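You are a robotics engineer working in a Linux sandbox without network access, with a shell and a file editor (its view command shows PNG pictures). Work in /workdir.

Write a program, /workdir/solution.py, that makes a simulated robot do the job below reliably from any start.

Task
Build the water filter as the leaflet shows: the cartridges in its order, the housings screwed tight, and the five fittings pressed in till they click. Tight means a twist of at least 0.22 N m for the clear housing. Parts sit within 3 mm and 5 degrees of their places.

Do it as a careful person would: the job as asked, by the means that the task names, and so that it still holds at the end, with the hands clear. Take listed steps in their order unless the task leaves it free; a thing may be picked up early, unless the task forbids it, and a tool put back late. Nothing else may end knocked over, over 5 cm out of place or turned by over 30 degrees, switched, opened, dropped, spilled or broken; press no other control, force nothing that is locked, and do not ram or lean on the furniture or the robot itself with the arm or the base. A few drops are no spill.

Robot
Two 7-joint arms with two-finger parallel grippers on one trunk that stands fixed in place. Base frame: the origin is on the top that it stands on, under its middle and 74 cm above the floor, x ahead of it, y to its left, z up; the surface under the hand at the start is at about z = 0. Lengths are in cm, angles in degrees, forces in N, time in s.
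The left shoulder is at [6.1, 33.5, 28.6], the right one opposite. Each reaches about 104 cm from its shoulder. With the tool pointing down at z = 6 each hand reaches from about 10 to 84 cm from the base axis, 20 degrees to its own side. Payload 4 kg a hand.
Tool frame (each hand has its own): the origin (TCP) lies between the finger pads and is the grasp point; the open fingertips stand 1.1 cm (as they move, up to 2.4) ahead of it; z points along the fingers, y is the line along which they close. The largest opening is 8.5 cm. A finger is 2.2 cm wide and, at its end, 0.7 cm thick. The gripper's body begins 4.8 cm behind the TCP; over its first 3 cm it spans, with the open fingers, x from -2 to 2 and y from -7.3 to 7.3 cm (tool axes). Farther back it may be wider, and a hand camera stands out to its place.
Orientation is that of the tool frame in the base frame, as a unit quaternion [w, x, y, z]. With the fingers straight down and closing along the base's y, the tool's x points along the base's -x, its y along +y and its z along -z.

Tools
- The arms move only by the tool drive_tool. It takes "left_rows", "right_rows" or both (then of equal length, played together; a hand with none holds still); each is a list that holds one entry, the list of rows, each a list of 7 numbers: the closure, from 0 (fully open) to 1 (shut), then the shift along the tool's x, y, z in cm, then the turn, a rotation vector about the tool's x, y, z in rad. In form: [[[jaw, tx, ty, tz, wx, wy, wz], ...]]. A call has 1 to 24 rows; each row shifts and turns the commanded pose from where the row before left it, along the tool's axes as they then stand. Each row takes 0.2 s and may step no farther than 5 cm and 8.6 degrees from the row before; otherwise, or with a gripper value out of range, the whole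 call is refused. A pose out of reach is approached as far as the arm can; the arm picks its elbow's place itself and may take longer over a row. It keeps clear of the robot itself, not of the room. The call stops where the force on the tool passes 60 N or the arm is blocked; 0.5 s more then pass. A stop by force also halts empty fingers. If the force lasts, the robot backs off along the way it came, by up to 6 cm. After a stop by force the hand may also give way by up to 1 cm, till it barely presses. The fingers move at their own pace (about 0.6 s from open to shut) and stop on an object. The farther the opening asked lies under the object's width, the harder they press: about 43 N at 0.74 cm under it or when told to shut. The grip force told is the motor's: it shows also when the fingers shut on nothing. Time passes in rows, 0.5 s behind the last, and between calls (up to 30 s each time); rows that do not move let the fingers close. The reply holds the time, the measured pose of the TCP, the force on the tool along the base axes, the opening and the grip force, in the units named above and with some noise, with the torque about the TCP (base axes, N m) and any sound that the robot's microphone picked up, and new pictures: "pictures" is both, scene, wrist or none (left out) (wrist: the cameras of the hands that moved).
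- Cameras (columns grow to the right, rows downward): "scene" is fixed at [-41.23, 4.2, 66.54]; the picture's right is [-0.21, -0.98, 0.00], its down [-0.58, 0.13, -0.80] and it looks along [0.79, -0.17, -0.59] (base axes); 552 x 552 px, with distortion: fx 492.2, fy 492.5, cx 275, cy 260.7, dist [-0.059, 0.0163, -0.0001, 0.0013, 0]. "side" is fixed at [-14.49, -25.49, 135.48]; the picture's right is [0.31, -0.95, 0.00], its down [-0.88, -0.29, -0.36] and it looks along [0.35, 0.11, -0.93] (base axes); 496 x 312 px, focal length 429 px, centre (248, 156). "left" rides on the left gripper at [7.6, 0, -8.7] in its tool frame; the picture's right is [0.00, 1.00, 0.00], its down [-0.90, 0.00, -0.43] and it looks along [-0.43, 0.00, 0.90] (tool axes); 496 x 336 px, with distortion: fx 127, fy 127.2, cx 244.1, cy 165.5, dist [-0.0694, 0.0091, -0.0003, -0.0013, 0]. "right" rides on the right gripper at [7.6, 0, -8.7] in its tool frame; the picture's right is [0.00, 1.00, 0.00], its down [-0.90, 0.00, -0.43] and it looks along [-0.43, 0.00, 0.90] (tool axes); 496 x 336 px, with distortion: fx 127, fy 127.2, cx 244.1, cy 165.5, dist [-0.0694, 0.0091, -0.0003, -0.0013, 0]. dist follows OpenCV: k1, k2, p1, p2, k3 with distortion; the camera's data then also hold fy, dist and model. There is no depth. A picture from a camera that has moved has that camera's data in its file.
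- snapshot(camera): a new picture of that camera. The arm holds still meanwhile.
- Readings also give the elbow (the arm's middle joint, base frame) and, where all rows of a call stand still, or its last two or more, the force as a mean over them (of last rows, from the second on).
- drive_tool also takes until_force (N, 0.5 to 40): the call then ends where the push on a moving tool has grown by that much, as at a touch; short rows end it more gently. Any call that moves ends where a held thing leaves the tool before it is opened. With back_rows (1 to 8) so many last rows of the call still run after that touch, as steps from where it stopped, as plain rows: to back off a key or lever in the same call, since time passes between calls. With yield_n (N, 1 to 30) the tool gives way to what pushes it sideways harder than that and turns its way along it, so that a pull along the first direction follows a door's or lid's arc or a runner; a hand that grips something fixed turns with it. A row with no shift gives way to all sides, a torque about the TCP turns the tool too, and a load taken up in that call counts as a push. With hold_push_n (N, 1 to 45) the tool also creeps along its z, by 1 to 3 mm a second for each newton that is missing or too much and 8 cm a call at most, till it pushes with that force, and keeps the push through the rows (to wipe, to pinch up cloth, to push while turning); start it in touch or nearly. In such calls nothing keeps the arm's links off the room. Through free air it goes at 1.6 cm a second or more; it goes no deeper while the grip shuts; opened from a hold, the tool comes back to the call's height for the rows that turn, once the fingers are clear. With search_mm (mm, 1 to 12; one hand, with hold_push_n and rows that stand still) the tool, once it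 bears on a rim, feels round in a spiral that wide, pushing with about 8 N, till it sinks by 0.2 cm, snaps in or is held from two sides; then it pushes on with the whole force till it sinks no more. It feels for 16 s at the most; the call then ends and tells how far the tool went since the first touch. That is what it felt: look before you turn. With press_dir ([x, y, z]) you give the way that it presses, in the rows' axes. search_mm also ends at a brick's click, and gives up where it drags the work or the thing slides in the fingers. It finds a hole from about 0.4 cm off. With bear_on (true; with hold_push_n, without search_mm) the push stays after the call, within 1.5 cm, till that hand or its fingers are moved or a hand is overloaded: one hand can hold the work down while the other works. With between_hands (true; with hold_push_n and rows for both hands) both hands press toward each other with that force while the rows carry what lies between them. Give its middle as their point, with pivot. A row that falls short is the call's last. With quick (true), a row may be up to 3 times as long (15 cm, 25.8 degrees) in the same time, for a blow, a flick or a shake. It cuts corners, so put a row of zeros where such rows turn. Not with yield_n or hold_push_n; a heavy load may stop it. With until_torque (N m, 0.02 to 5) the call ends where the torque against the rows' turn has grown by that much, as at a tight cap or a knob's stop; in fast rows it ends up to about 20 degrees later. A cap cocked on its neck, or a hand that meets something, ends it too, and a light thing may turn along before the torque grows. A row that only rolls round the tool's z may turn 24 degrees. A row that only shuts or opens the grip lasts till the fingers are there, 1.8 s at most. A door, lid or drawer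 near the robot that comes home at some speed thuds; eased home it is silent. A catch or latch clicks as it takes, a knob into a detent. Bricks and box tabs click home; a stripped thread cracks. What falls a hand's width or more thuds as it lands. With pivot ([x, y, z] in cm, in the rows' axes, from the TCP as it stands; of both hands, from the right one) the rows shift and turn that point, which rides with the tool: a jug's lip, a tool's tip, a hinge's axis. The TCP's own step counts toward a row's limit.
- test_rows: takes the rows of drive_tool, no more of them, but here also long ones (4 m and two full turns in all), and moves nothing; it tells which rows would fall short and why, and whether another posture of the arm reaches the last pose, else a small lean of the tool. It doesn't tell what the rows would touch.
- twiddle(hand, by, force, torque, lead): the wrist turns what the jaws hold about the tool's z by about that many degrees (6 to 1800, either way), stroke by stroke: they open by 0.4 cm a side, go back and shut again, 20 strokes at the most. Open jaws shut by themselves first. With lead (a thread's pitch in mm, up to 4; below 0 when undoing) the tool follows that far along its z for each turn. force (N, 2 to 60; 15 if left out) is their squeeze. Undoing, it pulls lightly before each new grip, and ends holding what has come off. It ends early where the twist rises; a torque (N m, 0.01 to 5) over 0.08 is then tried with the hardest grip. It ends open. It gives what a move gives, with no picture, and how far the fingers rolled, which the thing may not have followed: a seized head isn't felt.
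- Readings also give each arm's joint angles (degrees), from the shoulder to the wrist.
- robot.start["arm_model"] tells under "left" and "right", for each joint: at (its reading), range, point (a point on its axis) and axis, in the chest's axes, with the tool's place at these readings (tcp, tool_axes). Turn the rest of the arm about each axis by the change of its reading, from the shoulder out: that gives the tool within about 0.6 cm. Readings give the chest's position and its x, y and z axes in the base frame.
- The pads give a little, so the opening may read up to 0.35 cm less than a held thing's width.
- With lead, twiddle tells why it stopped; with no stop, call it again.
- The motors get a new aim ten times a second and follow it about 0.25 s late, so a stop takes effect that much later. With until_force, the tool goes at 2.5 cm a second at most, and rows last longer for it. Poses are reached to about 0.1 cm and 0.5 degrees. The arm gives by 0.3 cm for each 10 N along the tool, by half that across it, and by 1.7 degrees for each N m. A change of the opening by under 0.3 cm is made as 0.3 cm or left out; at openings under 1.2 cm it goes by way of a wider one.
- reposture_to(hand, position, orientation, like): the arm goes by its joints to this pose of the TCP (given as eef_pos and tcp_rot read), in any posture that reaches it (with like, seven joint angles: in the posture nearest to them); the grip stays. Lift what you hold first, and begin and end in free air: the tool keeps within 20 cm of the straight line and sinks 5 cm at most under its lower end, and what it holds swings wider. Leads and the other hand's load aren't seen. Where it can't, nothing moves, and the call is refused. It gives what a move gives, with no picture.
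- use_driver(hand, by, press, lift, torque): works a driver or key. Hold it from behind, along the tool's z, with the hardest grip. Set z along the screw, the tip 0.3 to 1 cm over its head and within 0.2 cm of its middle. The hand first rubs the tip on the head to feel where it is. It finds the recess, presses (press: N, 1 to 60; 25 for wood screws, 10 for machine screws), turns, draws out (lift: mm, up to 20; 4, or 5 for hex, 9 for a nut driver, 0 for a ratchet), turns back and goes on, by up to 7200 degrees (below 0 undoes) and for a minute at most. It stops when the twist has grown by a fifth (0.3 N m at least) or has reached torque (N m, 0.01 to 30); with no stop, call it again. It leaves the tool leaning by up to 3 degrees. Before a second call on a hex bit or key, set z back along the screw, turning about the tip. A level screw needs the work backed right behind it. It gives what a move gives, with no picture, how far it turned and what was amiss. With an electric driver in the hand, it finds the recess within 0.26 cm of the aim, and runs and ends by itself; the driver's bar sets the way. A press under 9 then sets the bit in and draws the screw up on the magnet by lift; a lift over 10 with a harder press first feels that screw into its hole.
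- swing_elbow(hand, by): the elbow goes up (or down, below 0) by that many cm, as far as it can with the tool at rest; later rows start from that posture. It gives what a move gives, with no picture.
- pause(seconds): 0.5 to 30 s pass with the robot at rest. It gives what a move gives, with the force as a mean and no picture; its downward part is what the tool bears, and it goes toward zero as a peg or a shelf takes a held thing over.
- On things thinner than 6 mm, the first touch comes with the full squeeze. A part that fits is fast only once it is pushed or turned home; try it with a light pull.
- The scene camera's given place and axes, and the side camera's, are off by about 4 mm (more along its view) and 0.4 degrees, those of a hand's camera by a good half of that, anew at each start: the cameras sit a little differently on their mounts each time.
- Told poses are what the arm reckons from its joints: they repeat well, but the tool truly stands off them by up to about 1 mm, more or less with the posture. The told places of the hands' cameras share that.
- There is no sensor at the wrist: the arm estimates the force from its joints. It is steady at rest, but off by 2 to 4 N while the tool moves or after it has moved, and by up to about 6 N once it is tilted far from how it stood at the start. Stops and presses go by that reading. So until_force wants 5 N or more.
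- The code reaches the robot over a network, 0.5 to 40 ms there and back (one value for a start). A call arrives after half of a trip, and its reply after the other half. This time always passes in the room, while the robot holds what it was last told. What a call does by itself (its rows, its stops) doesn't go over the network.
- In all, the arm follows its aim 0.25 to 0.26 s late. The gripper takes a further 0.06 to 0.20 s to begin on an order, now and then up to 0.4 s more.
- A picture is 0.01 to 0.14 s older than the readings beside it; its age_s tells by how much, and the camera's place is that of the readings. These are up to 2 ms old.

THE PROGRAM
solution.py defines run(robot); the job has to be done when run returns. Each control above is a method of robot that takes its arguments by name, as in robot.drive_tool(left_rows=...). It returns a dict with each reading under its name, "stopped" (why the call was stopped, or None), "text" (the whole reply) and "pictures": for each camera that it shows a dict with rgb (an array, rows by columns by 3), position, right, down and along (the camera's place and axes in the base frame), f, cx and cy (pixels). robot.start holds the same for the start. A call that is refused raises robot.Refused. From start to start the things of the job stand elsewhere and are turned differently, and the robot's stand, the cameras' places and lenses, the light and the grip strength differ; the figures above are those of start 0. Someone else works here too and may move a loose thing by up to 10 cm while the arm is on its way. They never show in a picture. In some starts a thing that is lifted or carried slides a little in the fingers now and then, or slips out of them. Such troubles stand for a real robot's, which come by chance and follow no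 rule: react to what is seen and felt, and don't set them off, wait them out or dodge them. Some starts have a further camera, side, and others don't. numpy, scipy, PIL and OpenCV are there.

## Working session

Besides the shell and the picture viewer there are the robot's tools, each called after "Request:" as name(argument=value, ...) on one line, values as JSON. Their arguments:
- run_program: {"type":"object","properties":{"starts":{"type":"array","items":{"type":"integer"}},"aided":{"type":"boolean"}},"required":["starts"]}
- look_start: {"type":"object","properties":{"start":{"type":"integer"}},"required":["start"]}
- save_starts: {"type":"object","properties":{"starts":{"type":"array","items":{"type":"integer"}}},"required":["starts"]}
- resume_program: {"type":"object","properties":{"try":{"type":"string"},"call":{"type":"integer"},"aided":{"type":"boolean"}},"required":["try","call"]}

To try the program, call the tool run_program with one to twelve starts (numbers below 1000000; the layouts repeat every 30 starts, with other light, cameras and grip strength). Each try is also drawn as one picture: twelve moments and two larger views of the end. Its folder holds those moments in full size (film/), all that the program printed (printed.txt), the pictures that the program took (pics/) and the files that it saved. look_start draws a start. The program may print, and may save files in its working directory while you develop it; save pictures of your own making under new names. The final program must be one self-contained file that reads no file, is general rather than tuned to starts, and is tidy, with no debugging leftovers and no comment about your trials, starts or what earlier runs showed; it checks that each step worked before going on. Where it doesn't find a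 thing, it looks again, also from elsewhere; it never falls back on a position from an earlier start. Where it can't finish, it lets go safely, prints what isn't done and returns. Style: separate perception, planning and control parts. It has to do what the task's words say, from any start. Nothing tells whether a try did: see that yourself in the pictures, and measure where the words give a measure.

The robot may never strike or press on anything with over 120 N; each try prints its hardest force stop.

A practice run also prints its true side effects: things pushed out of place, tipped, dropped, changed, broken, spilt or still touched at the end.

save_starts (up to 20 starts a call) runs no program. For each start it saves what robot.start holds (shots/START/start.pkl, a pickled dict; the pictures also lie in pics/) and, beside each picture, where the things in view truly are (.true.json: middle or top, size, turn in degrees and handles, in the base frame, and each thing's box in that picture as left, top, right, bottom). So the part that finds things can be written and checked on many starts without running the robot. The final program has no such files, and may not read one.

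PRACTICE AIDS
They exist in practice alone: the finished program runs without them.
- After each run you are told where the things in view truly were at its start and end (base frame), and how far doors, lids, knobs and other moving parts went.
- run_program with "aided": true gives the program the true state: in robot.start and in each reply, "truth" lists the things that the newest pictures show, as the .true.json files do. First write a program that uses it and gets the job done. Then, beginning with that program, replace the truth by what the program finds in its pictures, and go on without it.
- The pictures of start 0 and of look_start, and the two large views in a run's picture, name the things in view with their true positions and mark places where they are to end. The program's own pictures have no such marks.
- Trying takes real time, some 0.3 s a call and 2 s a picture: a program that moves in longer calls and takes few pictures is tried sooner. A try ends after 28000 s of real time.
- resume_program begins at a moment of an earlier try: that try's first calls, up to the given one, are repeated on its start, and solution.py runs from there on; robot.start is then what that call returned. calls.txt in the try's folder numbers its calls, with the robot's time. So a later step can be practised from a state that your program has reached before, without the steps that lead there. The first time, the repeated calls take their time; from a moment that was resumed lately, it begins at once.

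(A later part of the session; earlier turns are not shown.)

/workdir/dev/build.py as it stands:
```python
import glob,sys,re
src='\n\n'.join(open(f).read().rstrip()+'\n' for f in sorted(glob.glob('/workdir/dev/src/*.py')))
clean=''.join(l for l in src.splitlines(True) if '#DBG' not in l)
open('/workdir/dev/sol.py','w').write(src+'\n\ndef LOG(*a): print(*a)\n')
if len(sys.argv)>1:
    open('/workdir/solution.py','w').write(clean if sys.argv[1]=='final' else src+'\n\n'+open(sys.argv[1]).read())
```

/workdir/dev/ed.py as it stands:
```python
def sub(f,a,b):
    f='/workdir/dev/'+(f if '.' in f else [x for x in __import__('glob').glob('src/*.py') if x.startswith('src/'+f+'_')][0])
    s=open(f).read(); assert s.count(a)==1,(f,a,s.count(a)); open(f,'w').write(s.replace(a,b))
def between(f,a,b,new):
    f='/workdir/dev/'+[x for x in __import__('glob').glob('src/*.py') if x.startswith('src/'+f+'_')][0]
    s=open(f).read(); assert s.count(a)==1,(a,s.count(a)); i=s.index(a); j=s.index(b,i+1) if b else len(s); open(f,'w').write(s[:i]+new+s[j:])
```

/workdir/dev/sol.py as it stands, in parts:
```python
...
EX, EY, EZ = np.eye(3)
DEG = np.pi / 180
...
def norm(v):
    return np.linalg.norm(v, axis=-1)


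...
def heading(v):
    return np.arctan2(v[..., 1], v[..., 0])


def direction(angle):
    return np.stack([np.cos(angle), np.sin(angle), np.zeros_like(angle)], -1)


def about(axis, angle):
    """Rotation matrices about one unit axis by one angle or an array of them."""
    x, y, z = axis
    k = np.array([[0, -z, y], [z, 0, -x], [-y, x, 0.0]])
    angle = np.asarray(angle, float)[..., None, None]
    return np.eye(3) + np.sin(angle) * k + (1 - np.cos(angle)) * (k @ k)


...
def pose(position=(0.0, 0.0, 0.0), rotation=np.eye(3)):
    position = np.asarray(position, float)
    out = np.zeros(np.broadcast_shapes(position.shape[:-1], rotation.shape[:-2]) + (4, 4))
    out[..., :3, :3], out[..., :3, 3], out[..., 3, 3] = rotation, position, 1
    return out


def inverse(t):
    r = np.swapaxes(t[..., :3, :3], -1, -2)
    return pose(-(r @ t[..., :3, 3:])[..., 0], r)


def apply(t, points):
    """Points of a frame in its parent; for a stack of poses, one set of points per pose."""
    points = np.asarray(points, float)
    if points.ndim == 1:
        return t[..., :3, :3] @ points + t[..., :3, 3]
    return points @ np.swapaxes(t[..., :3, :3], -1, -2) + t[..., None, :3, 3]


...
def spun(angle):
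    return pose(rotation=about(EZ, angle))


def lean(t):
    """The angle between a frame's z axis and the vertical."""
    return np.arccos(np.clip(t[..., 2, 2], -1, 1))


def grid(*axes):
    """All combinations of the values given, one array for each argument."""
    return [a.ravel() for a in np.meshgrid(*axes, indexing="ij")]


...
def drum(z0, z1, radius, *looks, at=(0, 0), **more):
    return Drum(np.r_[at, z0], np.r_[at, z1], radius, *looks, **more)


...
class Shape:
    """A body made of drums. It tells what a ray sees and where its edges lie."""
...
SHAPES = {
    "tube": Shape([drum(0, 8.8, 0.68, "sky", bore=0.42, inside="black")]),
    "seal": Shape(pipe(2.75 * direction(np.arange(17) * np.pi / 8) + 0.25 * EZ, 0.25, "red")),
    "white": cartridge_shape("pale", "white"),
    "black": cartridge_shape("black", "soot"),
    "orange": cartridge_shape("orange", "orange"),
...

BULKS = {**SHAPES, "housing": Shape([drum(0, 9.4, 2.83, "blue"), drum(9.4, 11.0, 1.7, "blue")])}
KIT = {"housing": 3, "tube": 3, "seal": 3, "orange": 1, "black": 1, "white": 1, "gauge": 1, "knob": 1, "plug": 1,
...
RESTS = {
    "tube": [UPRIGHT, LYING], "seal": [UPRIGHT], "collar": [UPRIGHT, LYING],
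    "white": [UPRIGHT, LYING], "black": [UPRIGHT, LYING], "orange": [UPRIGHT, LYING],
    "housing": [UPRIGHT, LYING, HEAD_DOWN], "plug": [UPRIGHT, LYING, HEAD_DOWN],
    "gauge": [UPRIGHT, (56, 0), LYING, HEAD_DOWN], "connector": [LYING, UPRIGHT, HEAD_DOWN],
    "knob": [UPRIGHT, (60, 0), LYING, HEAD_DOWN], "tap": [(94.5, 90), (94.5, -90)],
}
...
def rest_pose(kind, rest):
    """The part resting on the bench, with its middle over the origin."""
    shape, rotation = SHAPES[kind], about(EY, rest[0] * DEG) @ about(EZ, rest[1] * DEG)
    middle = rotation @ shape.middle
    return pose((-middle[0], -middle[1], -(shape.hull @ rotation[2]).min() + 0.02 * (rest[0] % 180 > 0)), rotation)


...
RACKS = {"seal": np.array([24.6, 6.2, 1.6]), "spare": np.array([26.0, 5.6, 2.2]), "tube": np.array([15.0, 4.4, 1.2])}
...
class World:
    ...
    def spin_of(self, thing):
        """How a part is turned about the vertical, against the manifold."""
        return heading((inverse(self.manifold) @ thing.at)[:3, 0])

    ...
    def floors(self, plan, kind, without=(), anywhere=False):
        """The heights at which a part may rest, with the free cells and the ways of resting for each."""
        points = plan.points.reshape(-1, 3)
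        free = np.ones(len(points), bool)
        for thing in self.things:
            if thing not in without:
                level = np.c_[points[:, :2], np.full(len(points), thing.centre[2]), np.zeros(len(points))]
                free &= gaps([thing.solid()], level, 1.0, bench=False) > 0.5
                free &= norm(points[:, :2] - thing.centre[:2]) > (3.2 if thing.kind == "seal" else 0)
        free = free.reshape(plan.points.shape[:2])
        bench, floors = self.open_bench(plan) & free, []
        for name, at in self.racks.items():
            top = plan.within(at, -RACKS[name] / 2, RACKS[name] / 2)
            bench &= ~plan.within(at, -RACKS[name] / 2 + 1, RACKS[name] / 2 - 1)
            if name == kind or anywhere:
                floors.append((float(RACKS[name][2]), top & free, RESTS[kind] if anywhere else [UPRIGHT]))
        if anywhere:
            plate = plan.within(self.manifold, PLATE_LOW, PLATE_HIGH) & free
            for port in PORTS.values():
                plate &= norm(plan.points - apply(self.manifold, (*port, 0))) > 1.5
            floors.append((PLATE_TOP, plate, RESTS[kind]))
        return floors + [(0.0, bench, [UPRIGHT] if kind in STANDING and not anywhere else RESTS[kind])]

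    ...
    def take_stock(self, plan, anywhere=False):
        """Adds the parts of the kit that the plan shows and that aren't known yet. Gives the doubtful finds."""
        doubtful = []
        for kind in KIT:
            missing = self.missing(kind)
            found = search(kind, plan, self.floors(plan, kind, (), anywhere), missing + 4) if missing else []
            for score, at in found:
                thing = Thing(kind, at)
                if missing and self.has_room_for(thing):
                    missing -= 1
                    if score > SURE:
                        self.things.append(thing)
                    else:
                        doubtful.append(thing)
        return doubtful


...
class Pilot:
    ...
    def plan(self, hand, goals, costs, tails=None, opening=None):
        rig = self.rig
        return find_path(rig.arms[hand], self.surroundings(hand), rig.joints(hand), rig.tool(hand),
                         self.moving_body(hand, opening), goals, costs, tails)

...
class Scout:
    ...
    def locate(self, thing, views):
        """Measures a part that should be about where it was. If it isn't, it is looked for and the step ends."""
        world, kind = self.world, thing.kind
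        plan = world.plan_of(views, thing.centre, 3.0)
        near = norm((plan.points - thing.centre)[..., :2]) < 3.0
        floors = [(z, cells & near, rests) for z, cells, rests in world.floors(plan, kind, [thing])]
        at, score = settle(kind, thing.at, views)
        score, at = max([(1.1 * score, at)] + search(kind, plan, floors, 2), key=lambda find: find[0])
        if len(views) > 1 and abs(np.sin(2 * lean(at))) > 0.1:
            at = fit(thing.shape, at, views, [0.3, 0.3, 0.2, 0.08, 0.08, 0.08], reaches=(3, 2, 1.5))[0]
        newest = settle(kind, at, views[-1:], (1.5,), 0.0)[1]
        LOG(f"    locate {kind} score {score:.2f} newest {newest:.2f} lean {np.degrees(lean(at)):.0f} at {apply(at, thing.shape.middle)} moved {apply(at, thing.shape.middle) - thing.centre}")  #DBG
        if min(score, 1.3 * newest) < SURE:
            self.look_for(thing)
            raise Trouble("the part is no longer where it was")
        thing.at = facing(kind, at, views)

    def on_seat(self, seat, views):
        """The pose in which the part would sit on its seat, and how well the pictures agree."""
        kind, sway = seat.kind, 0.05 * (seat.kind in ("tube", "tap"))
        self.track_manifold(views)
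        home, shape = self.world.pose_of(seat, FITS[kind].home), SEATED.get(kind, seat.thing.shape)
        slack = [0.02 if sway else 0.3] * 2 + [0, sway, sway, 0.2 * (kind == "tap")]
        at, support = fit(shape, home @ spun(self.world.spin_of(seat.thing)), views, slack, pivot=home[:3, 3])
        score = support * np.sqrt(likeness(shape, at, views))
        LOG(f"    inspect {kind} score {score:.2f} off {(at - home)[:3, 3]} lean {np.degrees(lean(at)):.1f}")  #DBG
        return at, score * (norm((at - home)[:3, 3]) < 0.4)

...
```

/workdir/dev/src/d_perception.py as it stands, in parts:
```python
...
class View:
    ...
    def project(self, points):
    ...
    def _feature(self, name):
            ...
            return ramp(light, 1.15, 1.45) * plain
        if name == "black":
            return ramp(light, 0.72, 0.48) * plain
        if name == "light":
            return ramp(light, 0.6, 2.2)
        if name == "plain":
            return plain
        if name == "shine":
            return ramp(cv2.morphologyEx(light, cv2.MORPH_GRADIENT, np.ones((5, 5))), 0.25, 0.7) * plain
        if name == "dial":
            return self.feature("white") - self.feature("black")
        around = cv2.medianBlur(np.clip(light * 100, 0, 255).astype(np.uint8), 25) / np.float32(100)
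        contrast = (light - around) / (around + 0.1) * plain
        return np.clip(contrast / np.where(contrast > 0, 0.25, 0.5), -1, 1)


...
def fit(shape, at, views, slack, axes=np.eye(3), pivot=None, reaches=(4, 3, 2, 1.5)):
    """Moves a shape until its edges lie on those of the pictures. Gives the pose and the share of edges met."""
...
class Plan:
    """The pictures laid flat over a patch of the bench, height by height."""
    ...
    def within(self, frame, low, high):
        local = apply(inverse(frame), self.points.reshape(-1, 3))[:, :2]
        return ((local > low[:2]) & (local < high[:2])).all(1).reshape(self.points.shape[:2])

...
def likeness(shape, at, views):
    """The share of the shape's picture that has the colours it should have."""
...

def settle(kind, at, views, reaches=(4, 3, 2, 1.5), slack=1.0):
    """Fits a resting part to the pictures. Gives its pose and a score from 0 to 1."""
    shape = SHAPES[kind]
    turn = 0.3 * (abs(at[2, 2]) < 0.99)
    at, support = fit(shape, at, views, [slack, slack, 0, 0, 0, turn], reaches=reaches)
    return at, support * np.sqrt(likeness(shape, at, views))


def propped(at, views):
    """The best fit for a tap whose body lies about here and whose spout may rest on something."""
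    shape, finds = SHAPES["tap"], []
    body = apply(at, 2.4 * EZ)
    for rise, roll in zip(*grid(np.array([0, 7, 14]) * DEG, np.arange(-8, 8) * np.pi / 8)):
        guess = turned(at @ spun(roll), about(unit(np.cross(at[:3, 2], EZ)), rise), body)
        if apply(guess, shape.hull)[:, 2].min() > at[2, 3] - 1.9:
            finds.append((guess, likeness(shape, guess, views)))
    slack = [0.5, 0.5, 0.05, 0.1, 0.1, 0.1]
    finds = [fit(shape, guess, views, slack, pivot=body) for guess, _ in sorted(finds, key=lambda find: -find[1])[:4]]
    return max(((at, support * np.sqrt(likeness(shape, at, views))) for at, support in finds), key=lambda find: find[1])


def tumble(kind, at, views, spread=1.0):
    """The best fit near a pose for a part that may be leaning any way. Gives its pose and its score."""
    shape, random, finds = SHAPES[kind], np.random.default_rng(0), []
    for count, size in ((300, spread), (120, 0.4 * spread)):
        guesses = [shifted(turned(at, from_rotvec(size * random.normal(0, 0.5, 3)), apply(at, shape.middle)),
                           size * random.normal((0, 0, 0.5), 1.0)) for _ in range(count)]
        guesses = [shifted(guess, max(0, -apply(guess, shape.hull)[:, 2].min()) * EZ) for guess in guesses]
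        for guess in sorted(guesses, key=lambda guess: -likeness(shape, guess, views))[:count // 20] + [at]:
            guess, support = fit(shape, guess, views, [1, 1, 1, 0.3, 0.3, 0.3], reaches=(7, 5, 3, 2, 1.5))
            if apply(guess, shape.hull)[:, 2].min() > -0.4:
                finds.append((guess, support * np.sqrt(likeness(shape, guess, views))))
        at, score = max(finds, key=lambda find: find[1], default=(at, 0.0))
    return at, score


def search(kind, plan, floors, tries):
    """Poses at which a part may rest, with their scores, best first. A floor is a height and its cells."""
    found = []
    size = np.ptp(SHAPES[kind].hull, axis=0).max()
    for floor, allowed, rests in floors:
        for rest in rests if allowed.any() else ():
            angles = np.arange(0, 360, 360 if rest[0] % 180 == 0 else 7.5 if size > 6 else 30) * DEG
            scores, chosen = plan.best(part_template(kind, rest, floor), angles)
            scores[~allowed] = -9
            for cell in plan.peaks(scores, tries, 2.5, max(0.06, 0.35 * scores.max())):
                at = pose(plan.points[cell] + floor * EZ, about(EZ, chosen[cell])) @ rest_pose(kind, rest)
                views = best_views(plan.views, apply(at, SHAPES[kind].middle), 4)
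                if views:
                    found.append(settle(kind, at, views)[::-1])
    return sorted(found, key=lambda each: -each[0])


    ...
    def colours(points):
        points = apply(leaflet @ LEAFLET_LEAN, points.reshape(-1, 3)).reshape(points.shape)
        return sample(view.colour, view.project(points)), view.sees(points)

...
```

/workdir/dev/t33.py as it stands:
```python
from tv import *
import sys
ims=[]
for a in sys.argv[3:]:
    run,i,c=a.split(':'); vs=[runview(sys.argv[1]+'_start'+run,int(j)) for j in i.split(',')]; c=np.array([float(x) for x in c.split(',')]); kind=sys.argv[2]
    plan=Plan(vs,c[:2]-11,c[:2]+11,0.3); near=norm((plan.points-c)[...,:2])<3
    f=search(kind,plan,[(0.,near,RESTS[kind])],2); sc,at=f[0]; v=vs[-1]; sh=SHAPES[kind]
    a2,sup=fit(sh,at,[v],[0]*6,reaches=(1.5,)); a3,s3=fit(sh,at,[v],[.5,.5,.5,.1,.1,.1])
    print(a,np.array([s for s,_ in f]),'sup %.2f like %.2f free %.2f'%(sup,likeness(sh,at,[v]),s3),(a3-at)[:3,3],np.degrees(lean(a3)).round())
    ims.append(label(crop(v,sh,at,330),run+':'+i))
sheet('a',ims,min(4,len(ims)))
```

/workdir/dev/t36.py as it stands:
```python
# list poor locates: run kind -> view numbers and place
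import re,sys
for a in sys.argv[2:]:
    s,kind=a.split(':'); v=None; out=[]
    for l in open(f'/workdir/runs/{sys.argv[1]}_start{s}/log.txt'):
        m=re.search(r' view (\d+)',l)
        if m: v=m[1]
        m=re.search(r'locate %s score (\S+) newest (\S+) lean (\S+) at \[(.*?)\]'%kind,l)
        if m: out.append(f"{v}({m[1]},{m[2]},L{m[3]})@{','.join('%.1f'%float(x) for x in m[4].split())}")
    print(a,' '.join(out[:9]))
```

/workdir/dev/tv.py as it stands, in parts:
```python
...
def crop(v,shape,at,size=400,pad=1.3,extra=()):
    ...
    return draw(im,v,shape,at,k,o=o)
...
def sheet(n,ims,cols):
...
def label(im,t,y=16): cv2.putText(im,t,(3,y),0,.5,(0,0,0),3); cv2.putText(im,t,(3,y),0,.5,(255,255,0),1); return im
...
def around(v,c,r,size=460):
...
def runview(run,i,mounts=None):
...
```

View /workdir/v/a.png

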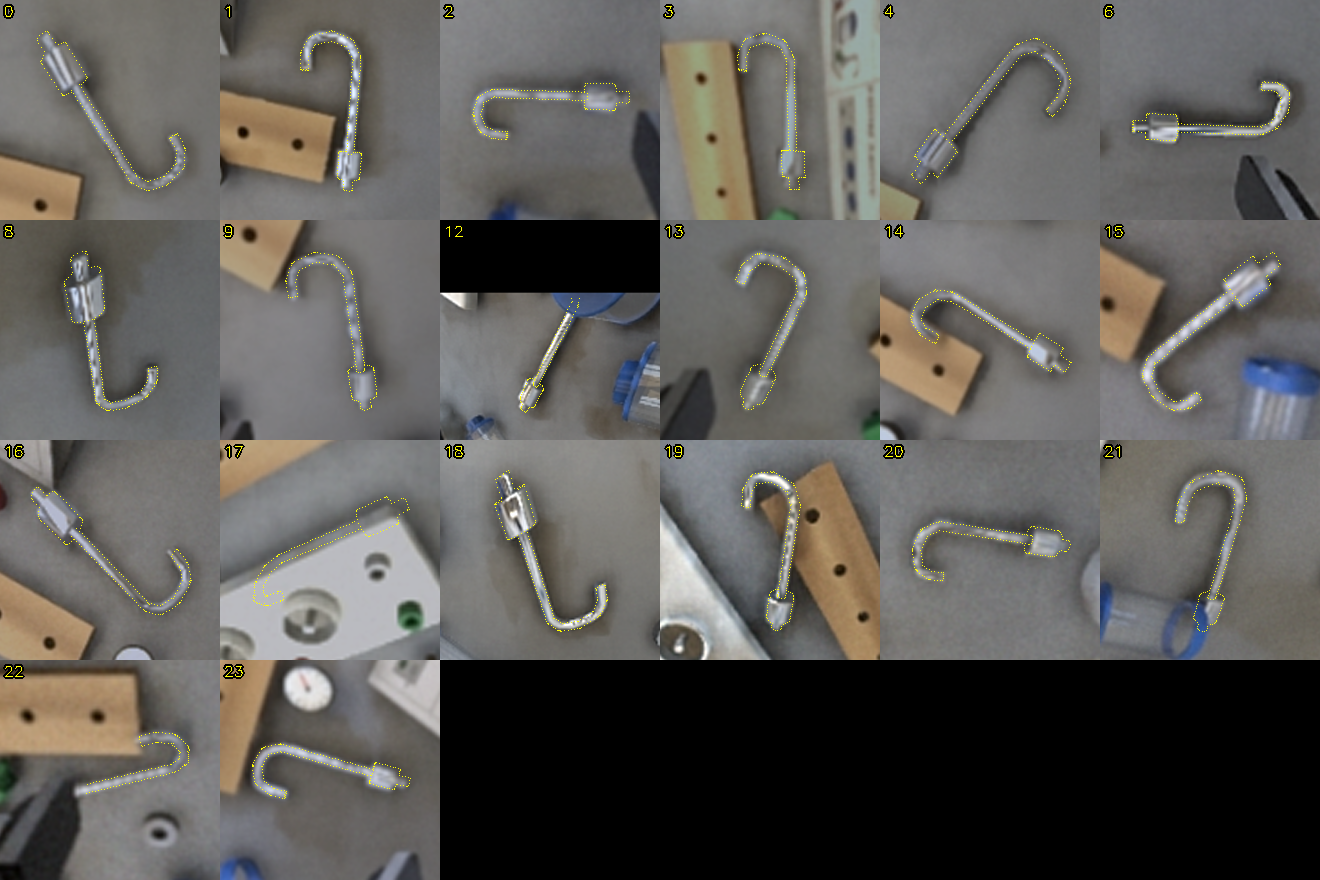

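```bash
cd /workdir/dev; PYTHONPATH=. python3 - <<'E'
from ed import *
sub('b','"tap": [(94.5, 90), (94.5, -90)],','"tap": [(92.5, 90), (92.5, -90), (78, 90), (78, -90)],')
sub('d','np.ones((5, 5))), 0.25, 0.7)','np.ones((5, 5))), 0.15, 0.45)')
between('d','def propped(','def tumble(','''def propped(at, views):
    """The best fit for a tap whose body lies about here and whose spout may rest on something, and its score."""
    shape, body = SHAPES["tap"], apply(at, 2.4 * EZ)
    tilts, rolls = grid(np.array([93, 85, 77]) * DEG, np.arange(16) * np.pi / 8)
    guesses = pose(body, about(EZ, heading(at[:3, 2])) @ about(EY, tilts) @ about(EZ, rolls)) @ pose(-2.4 * EZ)
    guesses = guesses[apply(guesses, shape.hull)[..., 2].min(1) > body[2] - 1.9]
    finds = [fit(shape, guess, views, [0.5, 0.5, 0.05, 0.1, 0.1, 0.1], pivot=body)
             for guess in sorted(guesses, key=lambda guess: -likeness(shape, guess, views))[:4]]
    return max(((at, support * np.sqrt(likeness(shape, at, views))) for at, support in finds), key=lambda find: find[1])


''')
sub('f','''            bench &= ~plan.within(at, -RACKS[name] / 2 + 1, RACKS[name] / 2 - 1)''','''            bench &= ~plan.within(at, -RACKS[name] / 2 + 1, RACKS[name] / 2 - 1) | (kind == "tap")''')
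E
python3 build.py; python3 t37.py 2>&1 | sort | cut -c5-
```

```text
start0 flat 0.16 prop 0.53 next 0.20 [ 70.31 -18.72   1.03] lean 94 roll -1 old 0.2 t 6.8 1.2
start1 flat 0.19 prop 0.51 next 0.00 [ 69.96 -21.46   1.15] lean 92 roll 0 old 0.3 t 6.8 1.2
start2 flat 0.20 prop 0.59 next 0.00 [ 29.81 -25.47   0.98] lean 92 roll 0 old 0.1 t 4.4 1.5
start3 flat 0.23 prop 0.40 next 0.00 [48.86 -6.52  1.01] lean 92 roll -1 old 0.3 t 4.2 1.4
start4 flat 0.19 prop 0.46 next 0.22 [ 51.91 -18.04   0.86] lean 97 roll 1 old 0.0 t 4.2 1.1
start6 flat 0.52 prop 0.55 next 0.00 [ 71.65 -35.59   1.  ] lean 93 roll 3 old 0.2 t 6.7 0.9
start8 flat 0.14 prop 0.65 next 0.26 [ 20.07 -66.6    1.  ] lean 95 roll 2 old 0.1 t 4.2 0.5
start9 flat 0.43 prop 0.44 next 0.00 [ 38.84 -12.14   0.96] lean 92 roll -1 old 0.2 t 4.4 1.4
start12 flat 0.46 prop 0.48 next 0.22 [ 21.92 -16.7    1.05] lean 91 roll -1 old 0.4 t 4.4 1.5
start13 flat 0.49 prop 0.52 next 0.00 [ 74.12 -22.09   1.07] lean 92 roll 1 old 0.3 t 6.9 1.1
start14 flat 0.13 prop 0.39 next 0.11 [ 47.39 -16.58   2.08] lean 93 roll 39 old [] t 4.7 1.5
start15 flat 0.54 prop 0.53 next 0.00 [ 39.24 -21.21   0.96] lean 93 roll -0 old 0.2 t 4.5 1.3
start16 flat 0.22 prop 0.49 next 0.00 [52.51 -5.16  1.1 ] lean 93 roll -0 old 0.3 t 4.4 1.3
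start17 flat 0.39 prop 0.41 next 0.22 [ 43.96 -20.22   1.94] lean 76 roll -13 old [] t 4.7 1.4
start18 flat 0.19 prop 0.57 next 0.19 [ 26.95 -17.     0.95] lean 94 roll 3 old 0.1 t 4.0 1.5
start19 flat 0.21 prop 0.53 next 0.21 [38.24 -4.73  1.21] lean 77 roll -37 old 0.4 t 4.3 1.5
start20 flat 0.47 prop 0.48 next 0.19 [  8.91 -17.57   0.97] lean 93 roll 2 old 0.1 t 4.0 1.2
start21 flat 0.14 prop 0.39 next 0.00 [ 24.48 -29.     1.09] lean 91 roll -0 old 0.4 t 4.4 1.4
start22 flat 0.13 prop 0.56 next 0.26 [ 38.29 -23.34   1.8 ] lean 95 roll 26 old 1.1 t 4.2 1.2
start23 flat 0.24 prop 0.51 next 0.00 [ 53.14 -22.85   1.09] lean 92 roll 2 old 0.2 t 4.0 1.3
```

```bash
cd /workdir/dev; PYTHONPATH=. python3 - <<'E'
from ed import *
sub('b','''BULKS = {''','''KNOB_WITH_CORNERS = Shape(SHAPES["knob"].drums[:2] + [drum(2.0, 3.0, 1.38, "green")] + [
    drum(2.0, 3.0, 0.5, "green", at=1.1 * direction(angle * DEG)[:2]) for angle in range(18, 360, 72)])
BULKS = {''')
between('d','def settle(','def propped(','''def scored(shape, at, views, *how, **more):
    """Fits a shape to the pictures. Gives its pose and a score from 0 to 1 for its edges and its colours."""
    at, support = fit(shape, at, views, *how, **more)
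    return at, support * np.sqrt(likeness(shape, at, views))


def best_of(finds):
    return max(finds, key=lambda find: find[1])


def settle(kind, at, views, reaches=(4, 3, 2, 1.5), slack=1.0):
    """Fits a resting part to the pictures. The knob is tried with its corners turned in several ways."""
    turn = 0.3 * (abs(at[2, 2]) < 0.99)
    if kind != "knob":
        return scored(SHAPES[kind], at, views, [slack, slack, 0, 0, 0, turn], reaches=reaches)
    spins = spun(np.arange(4) * 18 * DEG)
    finds = (scored(KNOB_WITH_CORNERS, at @ spin, views, [slack, slack, 0.1 * turn, 0, 0, turn + 0.1], reaches=reaches)
             for spin in spins)
    return best_of((found @ inverse(spin), score) for (found, score), spin in zip(finds, spins))


''')
between('d','    finds = [fit(shape, guess, views, [0.5, 0.5, 0.05','def tumble(','''    at, score = best_of(scored(shape, guess, views, [0.5, 0.5, 0.05, 0.1, 0.1, 0.1], pivot=body)
                        for guess in sorted(guesses, key=lambda guess: -likeness(shape, guess, views))[:4])
    return at, 0.75 * score


''')
sub('d','''            guess, support = fit(shape, guess, views, [1, 1, 1, 0.3, 0.3, 0.3], reaches=(7, 5, 3, 2, 1.5))
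            if apply(guess, shape.hull)[:, 2].min() > -0.4:
                finds.append((guess, support * np.sqrt(likeness(shape, guess, views))))
        at, score = max(finds, key=lambda find: find[1], default=(at, 0.0))
''','''            guess, score = scored(shape, guess, views, [1, 1, 1, 0.3, 0.3, 0.3], reaches=(7, 5, 3, 2, 1.5))
            finds.append((guess, score * (apply(guess, shape.hull)[:, 2].min() > -0.4)))
        at, score = best_of(finds)
''')
sub('d','''                    found.append(settle(kind, at, views)[::-1])
    return sorted(found, key=lambda each: -each[0])''','''                    found.append((*settle(kind, at, views), views))
    found.sort(key=lambda find: -find[1])
    if kind == "tap":
        return sorted((propped(at, views) for at, _, views in found[:5]), key=lambda find: -find[1])
    return [find[:2] for find in found]''')
sub('f','for score, at in found:','for at, score in found:')
sub('i','''        score, at = max([(1.1 * score, at)] + search(kind, plan, floors, 2), key=lambda find: find[0])''','''        at, score = best_of([(at, 1.1 * score)] + search(kind, plan, floors, 2))''')
sub('i','''        at, support = fit(shape, home @ spun(self.world.spin_of(seat.thing)), views, slack, pivot=home[:3, 3])
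        score = support * np.sqrt(likeness(shape, at, views))
''','''        at, score = scored(shape, home @ spun(self.world.spin_of(seat.thing)), views, slack, pivot=home[:3, 3])
''')
E
sed -i 's/sc,at=f\[0\]/at,sc=f[0]/; s/for s,_ in f/for _,s in f/' t33.py
python3 build.py; cat > t38.py <<'E'
from tv import *
import re
ims=[]
for run in sorted(glob.glob('../runs/028_start*')):
    run=run[8:]; v=None; L=[]
    for l in open(f'/workdir/runs/{run}/log.txt'):
        m=re.search(r' view (\d+)',l)
        if m: v=int(m[1])
        m=re.search(r'locate knob score (\S+) newest (\S+) lean (\S+) at \[(.*?)\]',l)
        if m and float(m[1])>0.1: L.append((v,m[1],m[3],np.array(m[4].split(),float)))
    pairs=[(a,b) for a,b in zip(L,L[1:]) if b[0]==a[0]+1 and norm(a[3]-b[3])<2][:2]
    for a,b in pairs:
        vs=[runview(run,a[0]),runview(run,b[0])]; c=b[3]; out=''
        for use in (vs[:1],vs):
            plan=Plan(use,c[:2]-11,c[:2]+11,0.3); near=norm((plan.points-c)[...,:2])<3
            f=search('knob',plan,[(0.,near,RESTS['knob'])],2); at,s=f[0]
            oth=[x for x in f if norm(x[0][:3,2]-at[:3,2])>0.3]
            out+=' | L%.0f %.2f (L%.0f %.2f)'%(np.degrees(lean(at)),s,np.degrees(lean(oth[0][0])),oth[0][1])
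        a2,s2=best_of(scored(KNOB_WITH_CORNERS,at@spun(x*18*DEG),vs,[.3,.3,.3,.15,.15,.15]) for x in range(4))
        print(run[9:],b[0],'old',a[2],a[1],b[2],b[1],out,'free L%.0f %.2f'%(np.degrees(lean(a2)),s2))
        ims+=[label(crop(v,KNOB_WITH_CORNERS,a2,160),run[9:]+':%d'%v.n) for v in vs]
sheet('a',ims,8)
E
python3 t38.py
```

```text
12 170 old 0 0.41 59 0.45  | L0 0.63 (L180 0.40) | L0 0.61 (L60 0.36) free L4 0.62
12 171 old 59 0.45 58 0.51  | L0 0.58 (L180 0.36) | L0 0.60 (L60 0.29) free L1 0.60
14 280 old 0 0.46 180 0.50  | L0 0.66 (L180 0.45) | L0 0.69 (L180 0.42) free L4 0.71
14 281 old 180 0.50 180 0.39  | L0 0.72 (L180 0.50) | L0 0.61 (L90 0.33) free L4 0.62
15 199 old 60 0.42 60 0.36  | L60 0.49 (L0 0.40) | L0 0.44 (L60 0.35) free L1 0.45
15 210 old 60 0.41 57 0.43  | L60 0.42 (L180 0.34) | L60 0.49 (L180 0.35) free L53 0.52
16 190 old 60 0.52 0 0.48  | L0 0.65 (L60 0.42) | L0 0.59 (L60 0.34) free L6 0.67
16 191 old 0 0.48 0 0.50  | L0 0.56 (L90 0.51) | L0 0.60 (L60 0.39) free L6 0.70
17 192 old 9 0.50 9 0.53  | L0 0.75 (L180 0.41) | L0 0.77 (L180 0.44) free L3 0.76
18 156 old 0 0.53 0 0.50  | L0 0.62 (L180 0.38) | L0 0.64 (L60 0.26) free L2 0.64
20 163 old 180 0.29 180 0.30  | L180 0.29 (L60 0.25) | L180 0.31 (L0 0.16) free L174 0.39
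20 166 old 89 0.59 89 0.40  | L60 0.32 (L180 0.26) | L60 0.21 (L180 0.15) free L51 0.27
21 157 old 60 0.32 0 0.25  | L0 0.42 (L60 0.29) | L0 0.44 (L90 0.21) free L2 0.44
21 158 old 0 0.25 0 0.30  | L0 0.50 (L180 0.35) | L0 0.50 (L180 0.18) free L1 0.50
22 162 old 90 0.46 90 0.35  | L60 0.20 (L180 0.19) | L60 0.26 (L0 0.17) free L61 0.28
22 165 old 90 0.37 90 0.38  | L90 0.39 (L180 0.28) | L90 0.37 (L60 0.18) free L90 0.38
23 153 old 180 0.47 0 0.42  | L0 0.71 (L180 0.45) | L0 0.70 (L90 0.35) free L2 0.70
23 154 old 0 0.42 0 0.50  | L0 0.69 (L60 0.45) | L0 0.73 (L180 0.25) free L2 0.74
```

View /workdir/v/a.png

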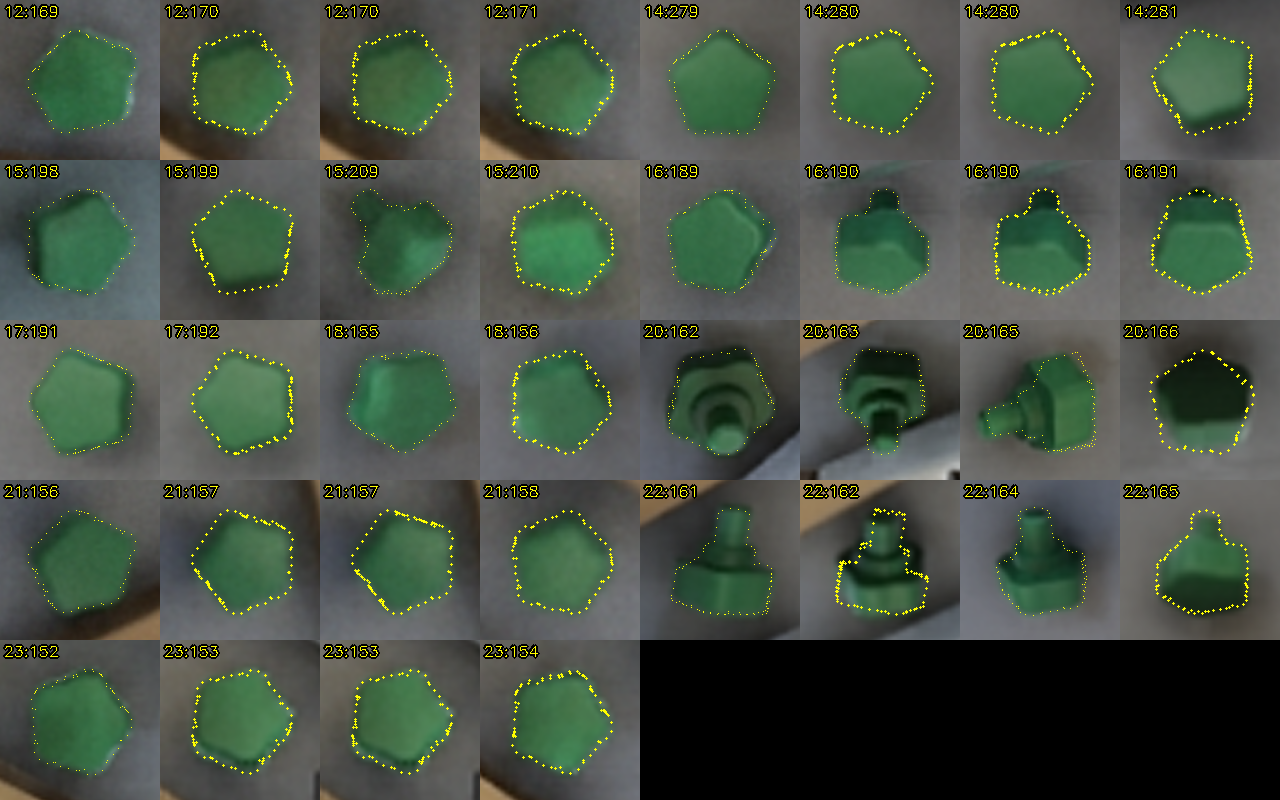

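```bash
cd /workdir/dev; cat > t39.py <<'E'
from tv import *
for run,ids,c in (('20',(165,166),(40.1,50.4,1)),('22',(161,162),None),('22',(164,165),None),('15',(209,210),None)):
    vs=[runview('028_start'+run,i) for i in ids]
    if c is None:
        import re
        T=open(f'/workdir/runs/028_start{run}/log.txt').read(); c=re.search(r'view %d .*\n.*at \[(.*?)\]'%ids[1],T)[1].split()
    c=np.array(c,float); plan=Plan(vs,c[:2]-11,c[:2]+11,0.3); near=norm((plan.points-c)[...,:2])<3
    f=search('knob',plan,[(0.,near,RESTS['knob'])],2)
    print(run,ids,[('L%.0f h%.0f %.2f'%(np.degrees(lean(a)),np.degrees(heading(a[:3,2])),s)) for a,s in f])
    for L in (60,66,90):
        g=[settle('knob',pose(c*[1,1,0],about(EZ,h*DEG))@rest_pose('knob',(L,0)),vs) for h in range(0,360,30)]
        a,s=best_of(g); print('   ',L,'h%.0f %.2f z%.2f'%(np.degrees(heading(a[:3,2])),s,apply(a,SHAPES['knob'].middle)[2]),np.array([x[1] for x in g]))
E
python3 t39.py
```

```text
20 (165, 166) ['L60 h-94 0.22', 'L180 h173 0.15', 'L60 h56 0.12', 'L90 h18 0.12', 'L0 h-45 0.08']
    60 h-96 0.22 z1.20 [0.18 0.08 0.08 0.04 0.09 0.11 0.13 0.15 0.15 0.22 0.14 0.17]
    66 h-99 0.26 z1.21 [0.13 0.06 0.09 0.03 0.11 0.11 0.18 0.12 0.26 0.25 0.13 0.16]
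    90 h-105 0.34 z1.54 [0.08 0.09 0.09 0.08 0.12 0.12 0.09 0.12 0.34 0.34 0.1  0.09]
22 (161, 162) ['L60 h136 0.26', 'L0 h154 0.17', 'L90 h33 0.11', 'L180 h18 0.11']
    60 h136 0.26 z1.20 [0.07 0.13 0.13 0.11 0.26 0.26 0.16 0.07 0.14 0.12 0.11 0.05]
    66 h137 0.26 z1.20 [0.05 0.11 0.11 0.12 0.26 0.26 0.24 0.05 0.08 0.12 0.12 0.01]
    90 h146 0.33 z1.54 [0.08 0.07 0.06 0.07 0.33 0.33 0.29 0.11 0.11 0.07 0.07 0.04]
22 (164, 165) ['L90 h-125 0.37', 'L60 h-118 0.18', 'L180 h139 0.15', 'L0 h-34 0.12', 'L60 h46 0.09', 'L0 h-74 0.09']
    60 h120 0.23 z1.20 [0.18 0.19 0.05 0.22 0.23 0.11 0.12 0.17 0.18 0.15 0.16 0.15]
    66 h112 0.26 z1.21 [0.22 0.09 0.06 0.26 0.26 0.09 0.06 0.19 0.23 0.17 0.15 0.14]
    90 h-125 0.37 z1.54 [0.1  0.08 0.09 0.06 0.12 0.06 0.13 0.36 0.37 0.24 0.16 0.13]
15 (209, 210) ['L60 h77 0.49', 'L180 h106 0.35', 'L0 h-11 0.26', 'L90 h64 0.23', 'L60 h-101 0.18']
    60 h77 0.49 z1.19 [0.27 0.24 0.49 0.47 0.28 0.2  0.18 0.22 0.13 0.15 0.17 0.19]
    66 h79 0.41 z1.21 [0.24 0.18 0.34 0.41 0.22 0.19 0.15 0.18 0.15 0.19 0.16 0.15]
    90 h76 0.26 z1.54 [0.17 0.15 0.23 0.26 0.12 0.15 0.13 0.11 0.05 0.1  0.1  0.13]
```

```bash
cd /workdir/dev; N=$(awk '/^ *#[0-9]/{n=$1} /PRINT.*held thing left/{print substr(n,2)}' ../runs/028_start19/log.txt | head -1); ./lg 028_start19 $N $((N+38)) s | cut -c1-200; python3 t36.py 028 19:seal | tr ' ' '\n' | tail -3
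```

```text
#135 l n10 t197 p[38.7,11.74,14.46] F[0.4,0.1,-0.5] w0.0 !r5 the held thing left the tool
PRINT the seal of socket 3: the left arm was stopped on its way: !r5 the held thing left the tool
locate seal score 0.28 newest 0.26 lean 0 at [37.68 11.19 1.85] moved [-0.22 0.12 0. ]
locate seal score 0.29 newest 0.28 lean 0 at [37.7 11.18 1.85] moved [0.02 -0.01 0. ]
take seal left cost 3.4 pitch 0 width 0.65 open 2.2 via None
grasp width 0.00 of 0.65 error [-0. -0.06 0.34] force [0. 1.5 0.8] grip 36.8
PRINT the seal of socket 3: the grip missed
locate seal score 0.29 newest 0.26 lean 0 at [37.69 11.23 1.85] moved [-0.01 0.05 0. ]
locate seal score 0.29 newest 0.28 lean 0 at [37.73 11.21 1.85] moved [0.04 -0.03 0. ]
take seal left cost 3.5 pitch 0 width 0.65 open 2.2 via None
grasp width 0.00 of 0.65 error [0.02 0.13 0.38] force [-1.1 1.1 0.6] grip 38.0
PRINT the seal of socket 3: the grip missed
locate seal score 0.26 newest 0.24 lean 0 at [37.66 11.19 1.85] moved [-0.07 -0.02 0. ]
locate seal score 0.26 newest 0.25 lean 0 at [37.73 11.2 1.85] moved [0.07 0.01 -0. ]
take seal left cost 3.4 pitch 0 width 0.65 open 2.2 via None
grasp width 0.00 of 0.65 error [0.04 -0.03 0.4 ] force [0.3 0.5 2.1] grip 36.7
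PRINT the seal of socket 3: the grip missed
37(0.28,0.26,L0)@37.7,11.2,1.9
38(0.29,0.28,L0)@37.7,11.2,1.9
39(0.29,0.26,L0)@37.7,11.2,1.9
```

```bash
cd /workdir/dev; cat > t40.py <<'E'
from tv import *
ims=[]
vs=[runview('028_start19',i) for i in (31,32)]; at=pose((37.7,11.18,1.6)); sh=SHAPES['seal']
a,s=tumble('seal',at,vs); print(s,a[:3,3],np.degrees(lean(a)),apply(a,sh.hull)[:,2].min())
ims+=[crop(v,sh,a,330,extra=[(at,(0,255,255))]) for v in vs]
for run,i,c in (('15',108,(35.4,-28.1,2.8)),('15',109,(35.4,-28.1,2.8))):
    v=runview('028_start'+run,i); ims.append(label(around(v,c,9,330),f'{run}:{i}'))
sheet('a',ims,4)
E
grep -n -B1 "locate seal score 0.2[89]" ../runs/028_start19/log.txt | grep view | head -3;  python3 t40.py; ./lg 028_start15 528 540 s | cut -c1-150
```

```text
244-  #142 view 37 left eye [43.36 14.68 16.84]
248-  #144 view 38 left eye [40.98  3.62 17.45]
262-  #153 view 39 left eye [43.14 14.91 16.76]
0.028659121495570226 [33.46 11.68  2.08] 35.091733301666785 0.4615334384254264
remedy reposture left
remedy detour left
remedy clear_way left
remedy clear_way left
PRINT the housing of socket 1: the left hand finds no way
PRINT GAVE UP the housing of socket 1
SEAT 13 the housing of socket 2 call 531 t 762 cpu 96
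locate housing score 0.17 newest 0.16 lean 90 at [35.33 -27.99 2.8 ] moved [-0.07 0.12 0. ]
PRINT the housing of socket 2: the part is no longer where it was
```

View /workdir/v/a.png

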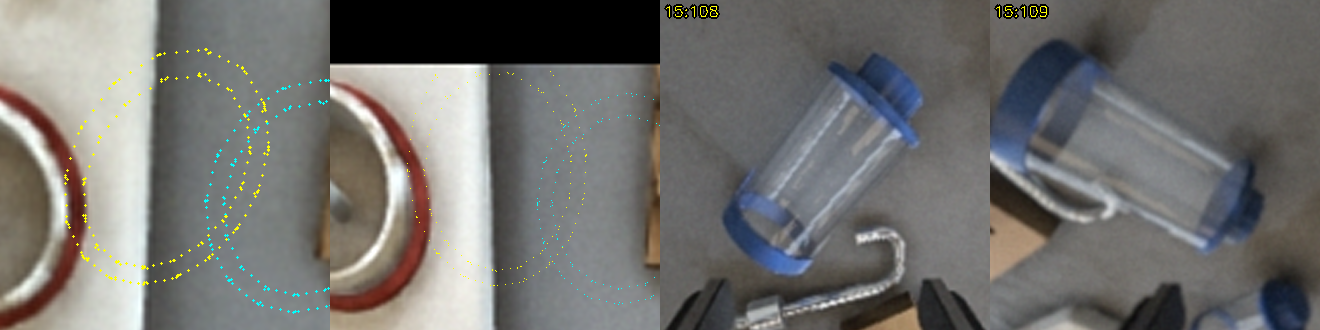

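```bash
cd /workdir/dev; cat > t40.py <<'E'
from tv import *
ims=[]
vs=[runview('028_start19',i) for i in (37,38)]; at=pose((37.7,11.18,1.6)); sh=SHAPES['seal']
a,s=tumble('seal',at,vs); print(s,a[:3,3],np.degrees(lean(a)),apply(a,sh.hull)[:,2].min())
ims+=[crop(v,sh,a,330,extra=[(at,(0,255,255))]) for v in vs]
v,u=runview('028_start15',108),runview('028_start15',109); c=np.array((35.4,-28.1,2.8)); sh=SHAPES['housing']
plan=Plan([v],c[:2]-11,c[:2]+11,0.3); near=norm((plan.points-c)[...,:2])<3
at,s=search('housing',plan,[(0.,near,RESTS['housing'])],2)[0]; print(s,u.eye,u.project(c),likeness(sh,at,[u]),fit(sh,at,[u],[0]*6,reaches=(1.5,))[1],settle('housing',at,[u])[1],settle('housing',at,[u,v])[1])
ims+=[crop(v,sh,at,330),crop(u,sh,at,330)]
sheet('a',ims,4)
E
python3 t40.py
```

```text
0.7985362264258858 [37.89 11.2   1.1 ] 17.007387961226815 0.28296885052163867
0.4270155538951214 [ 39.26 -37.74  15.09] [188.39 134.45] 0.35230183601379395 0.20048378740604716 0.15630282850862182 0.2619872868286816
```

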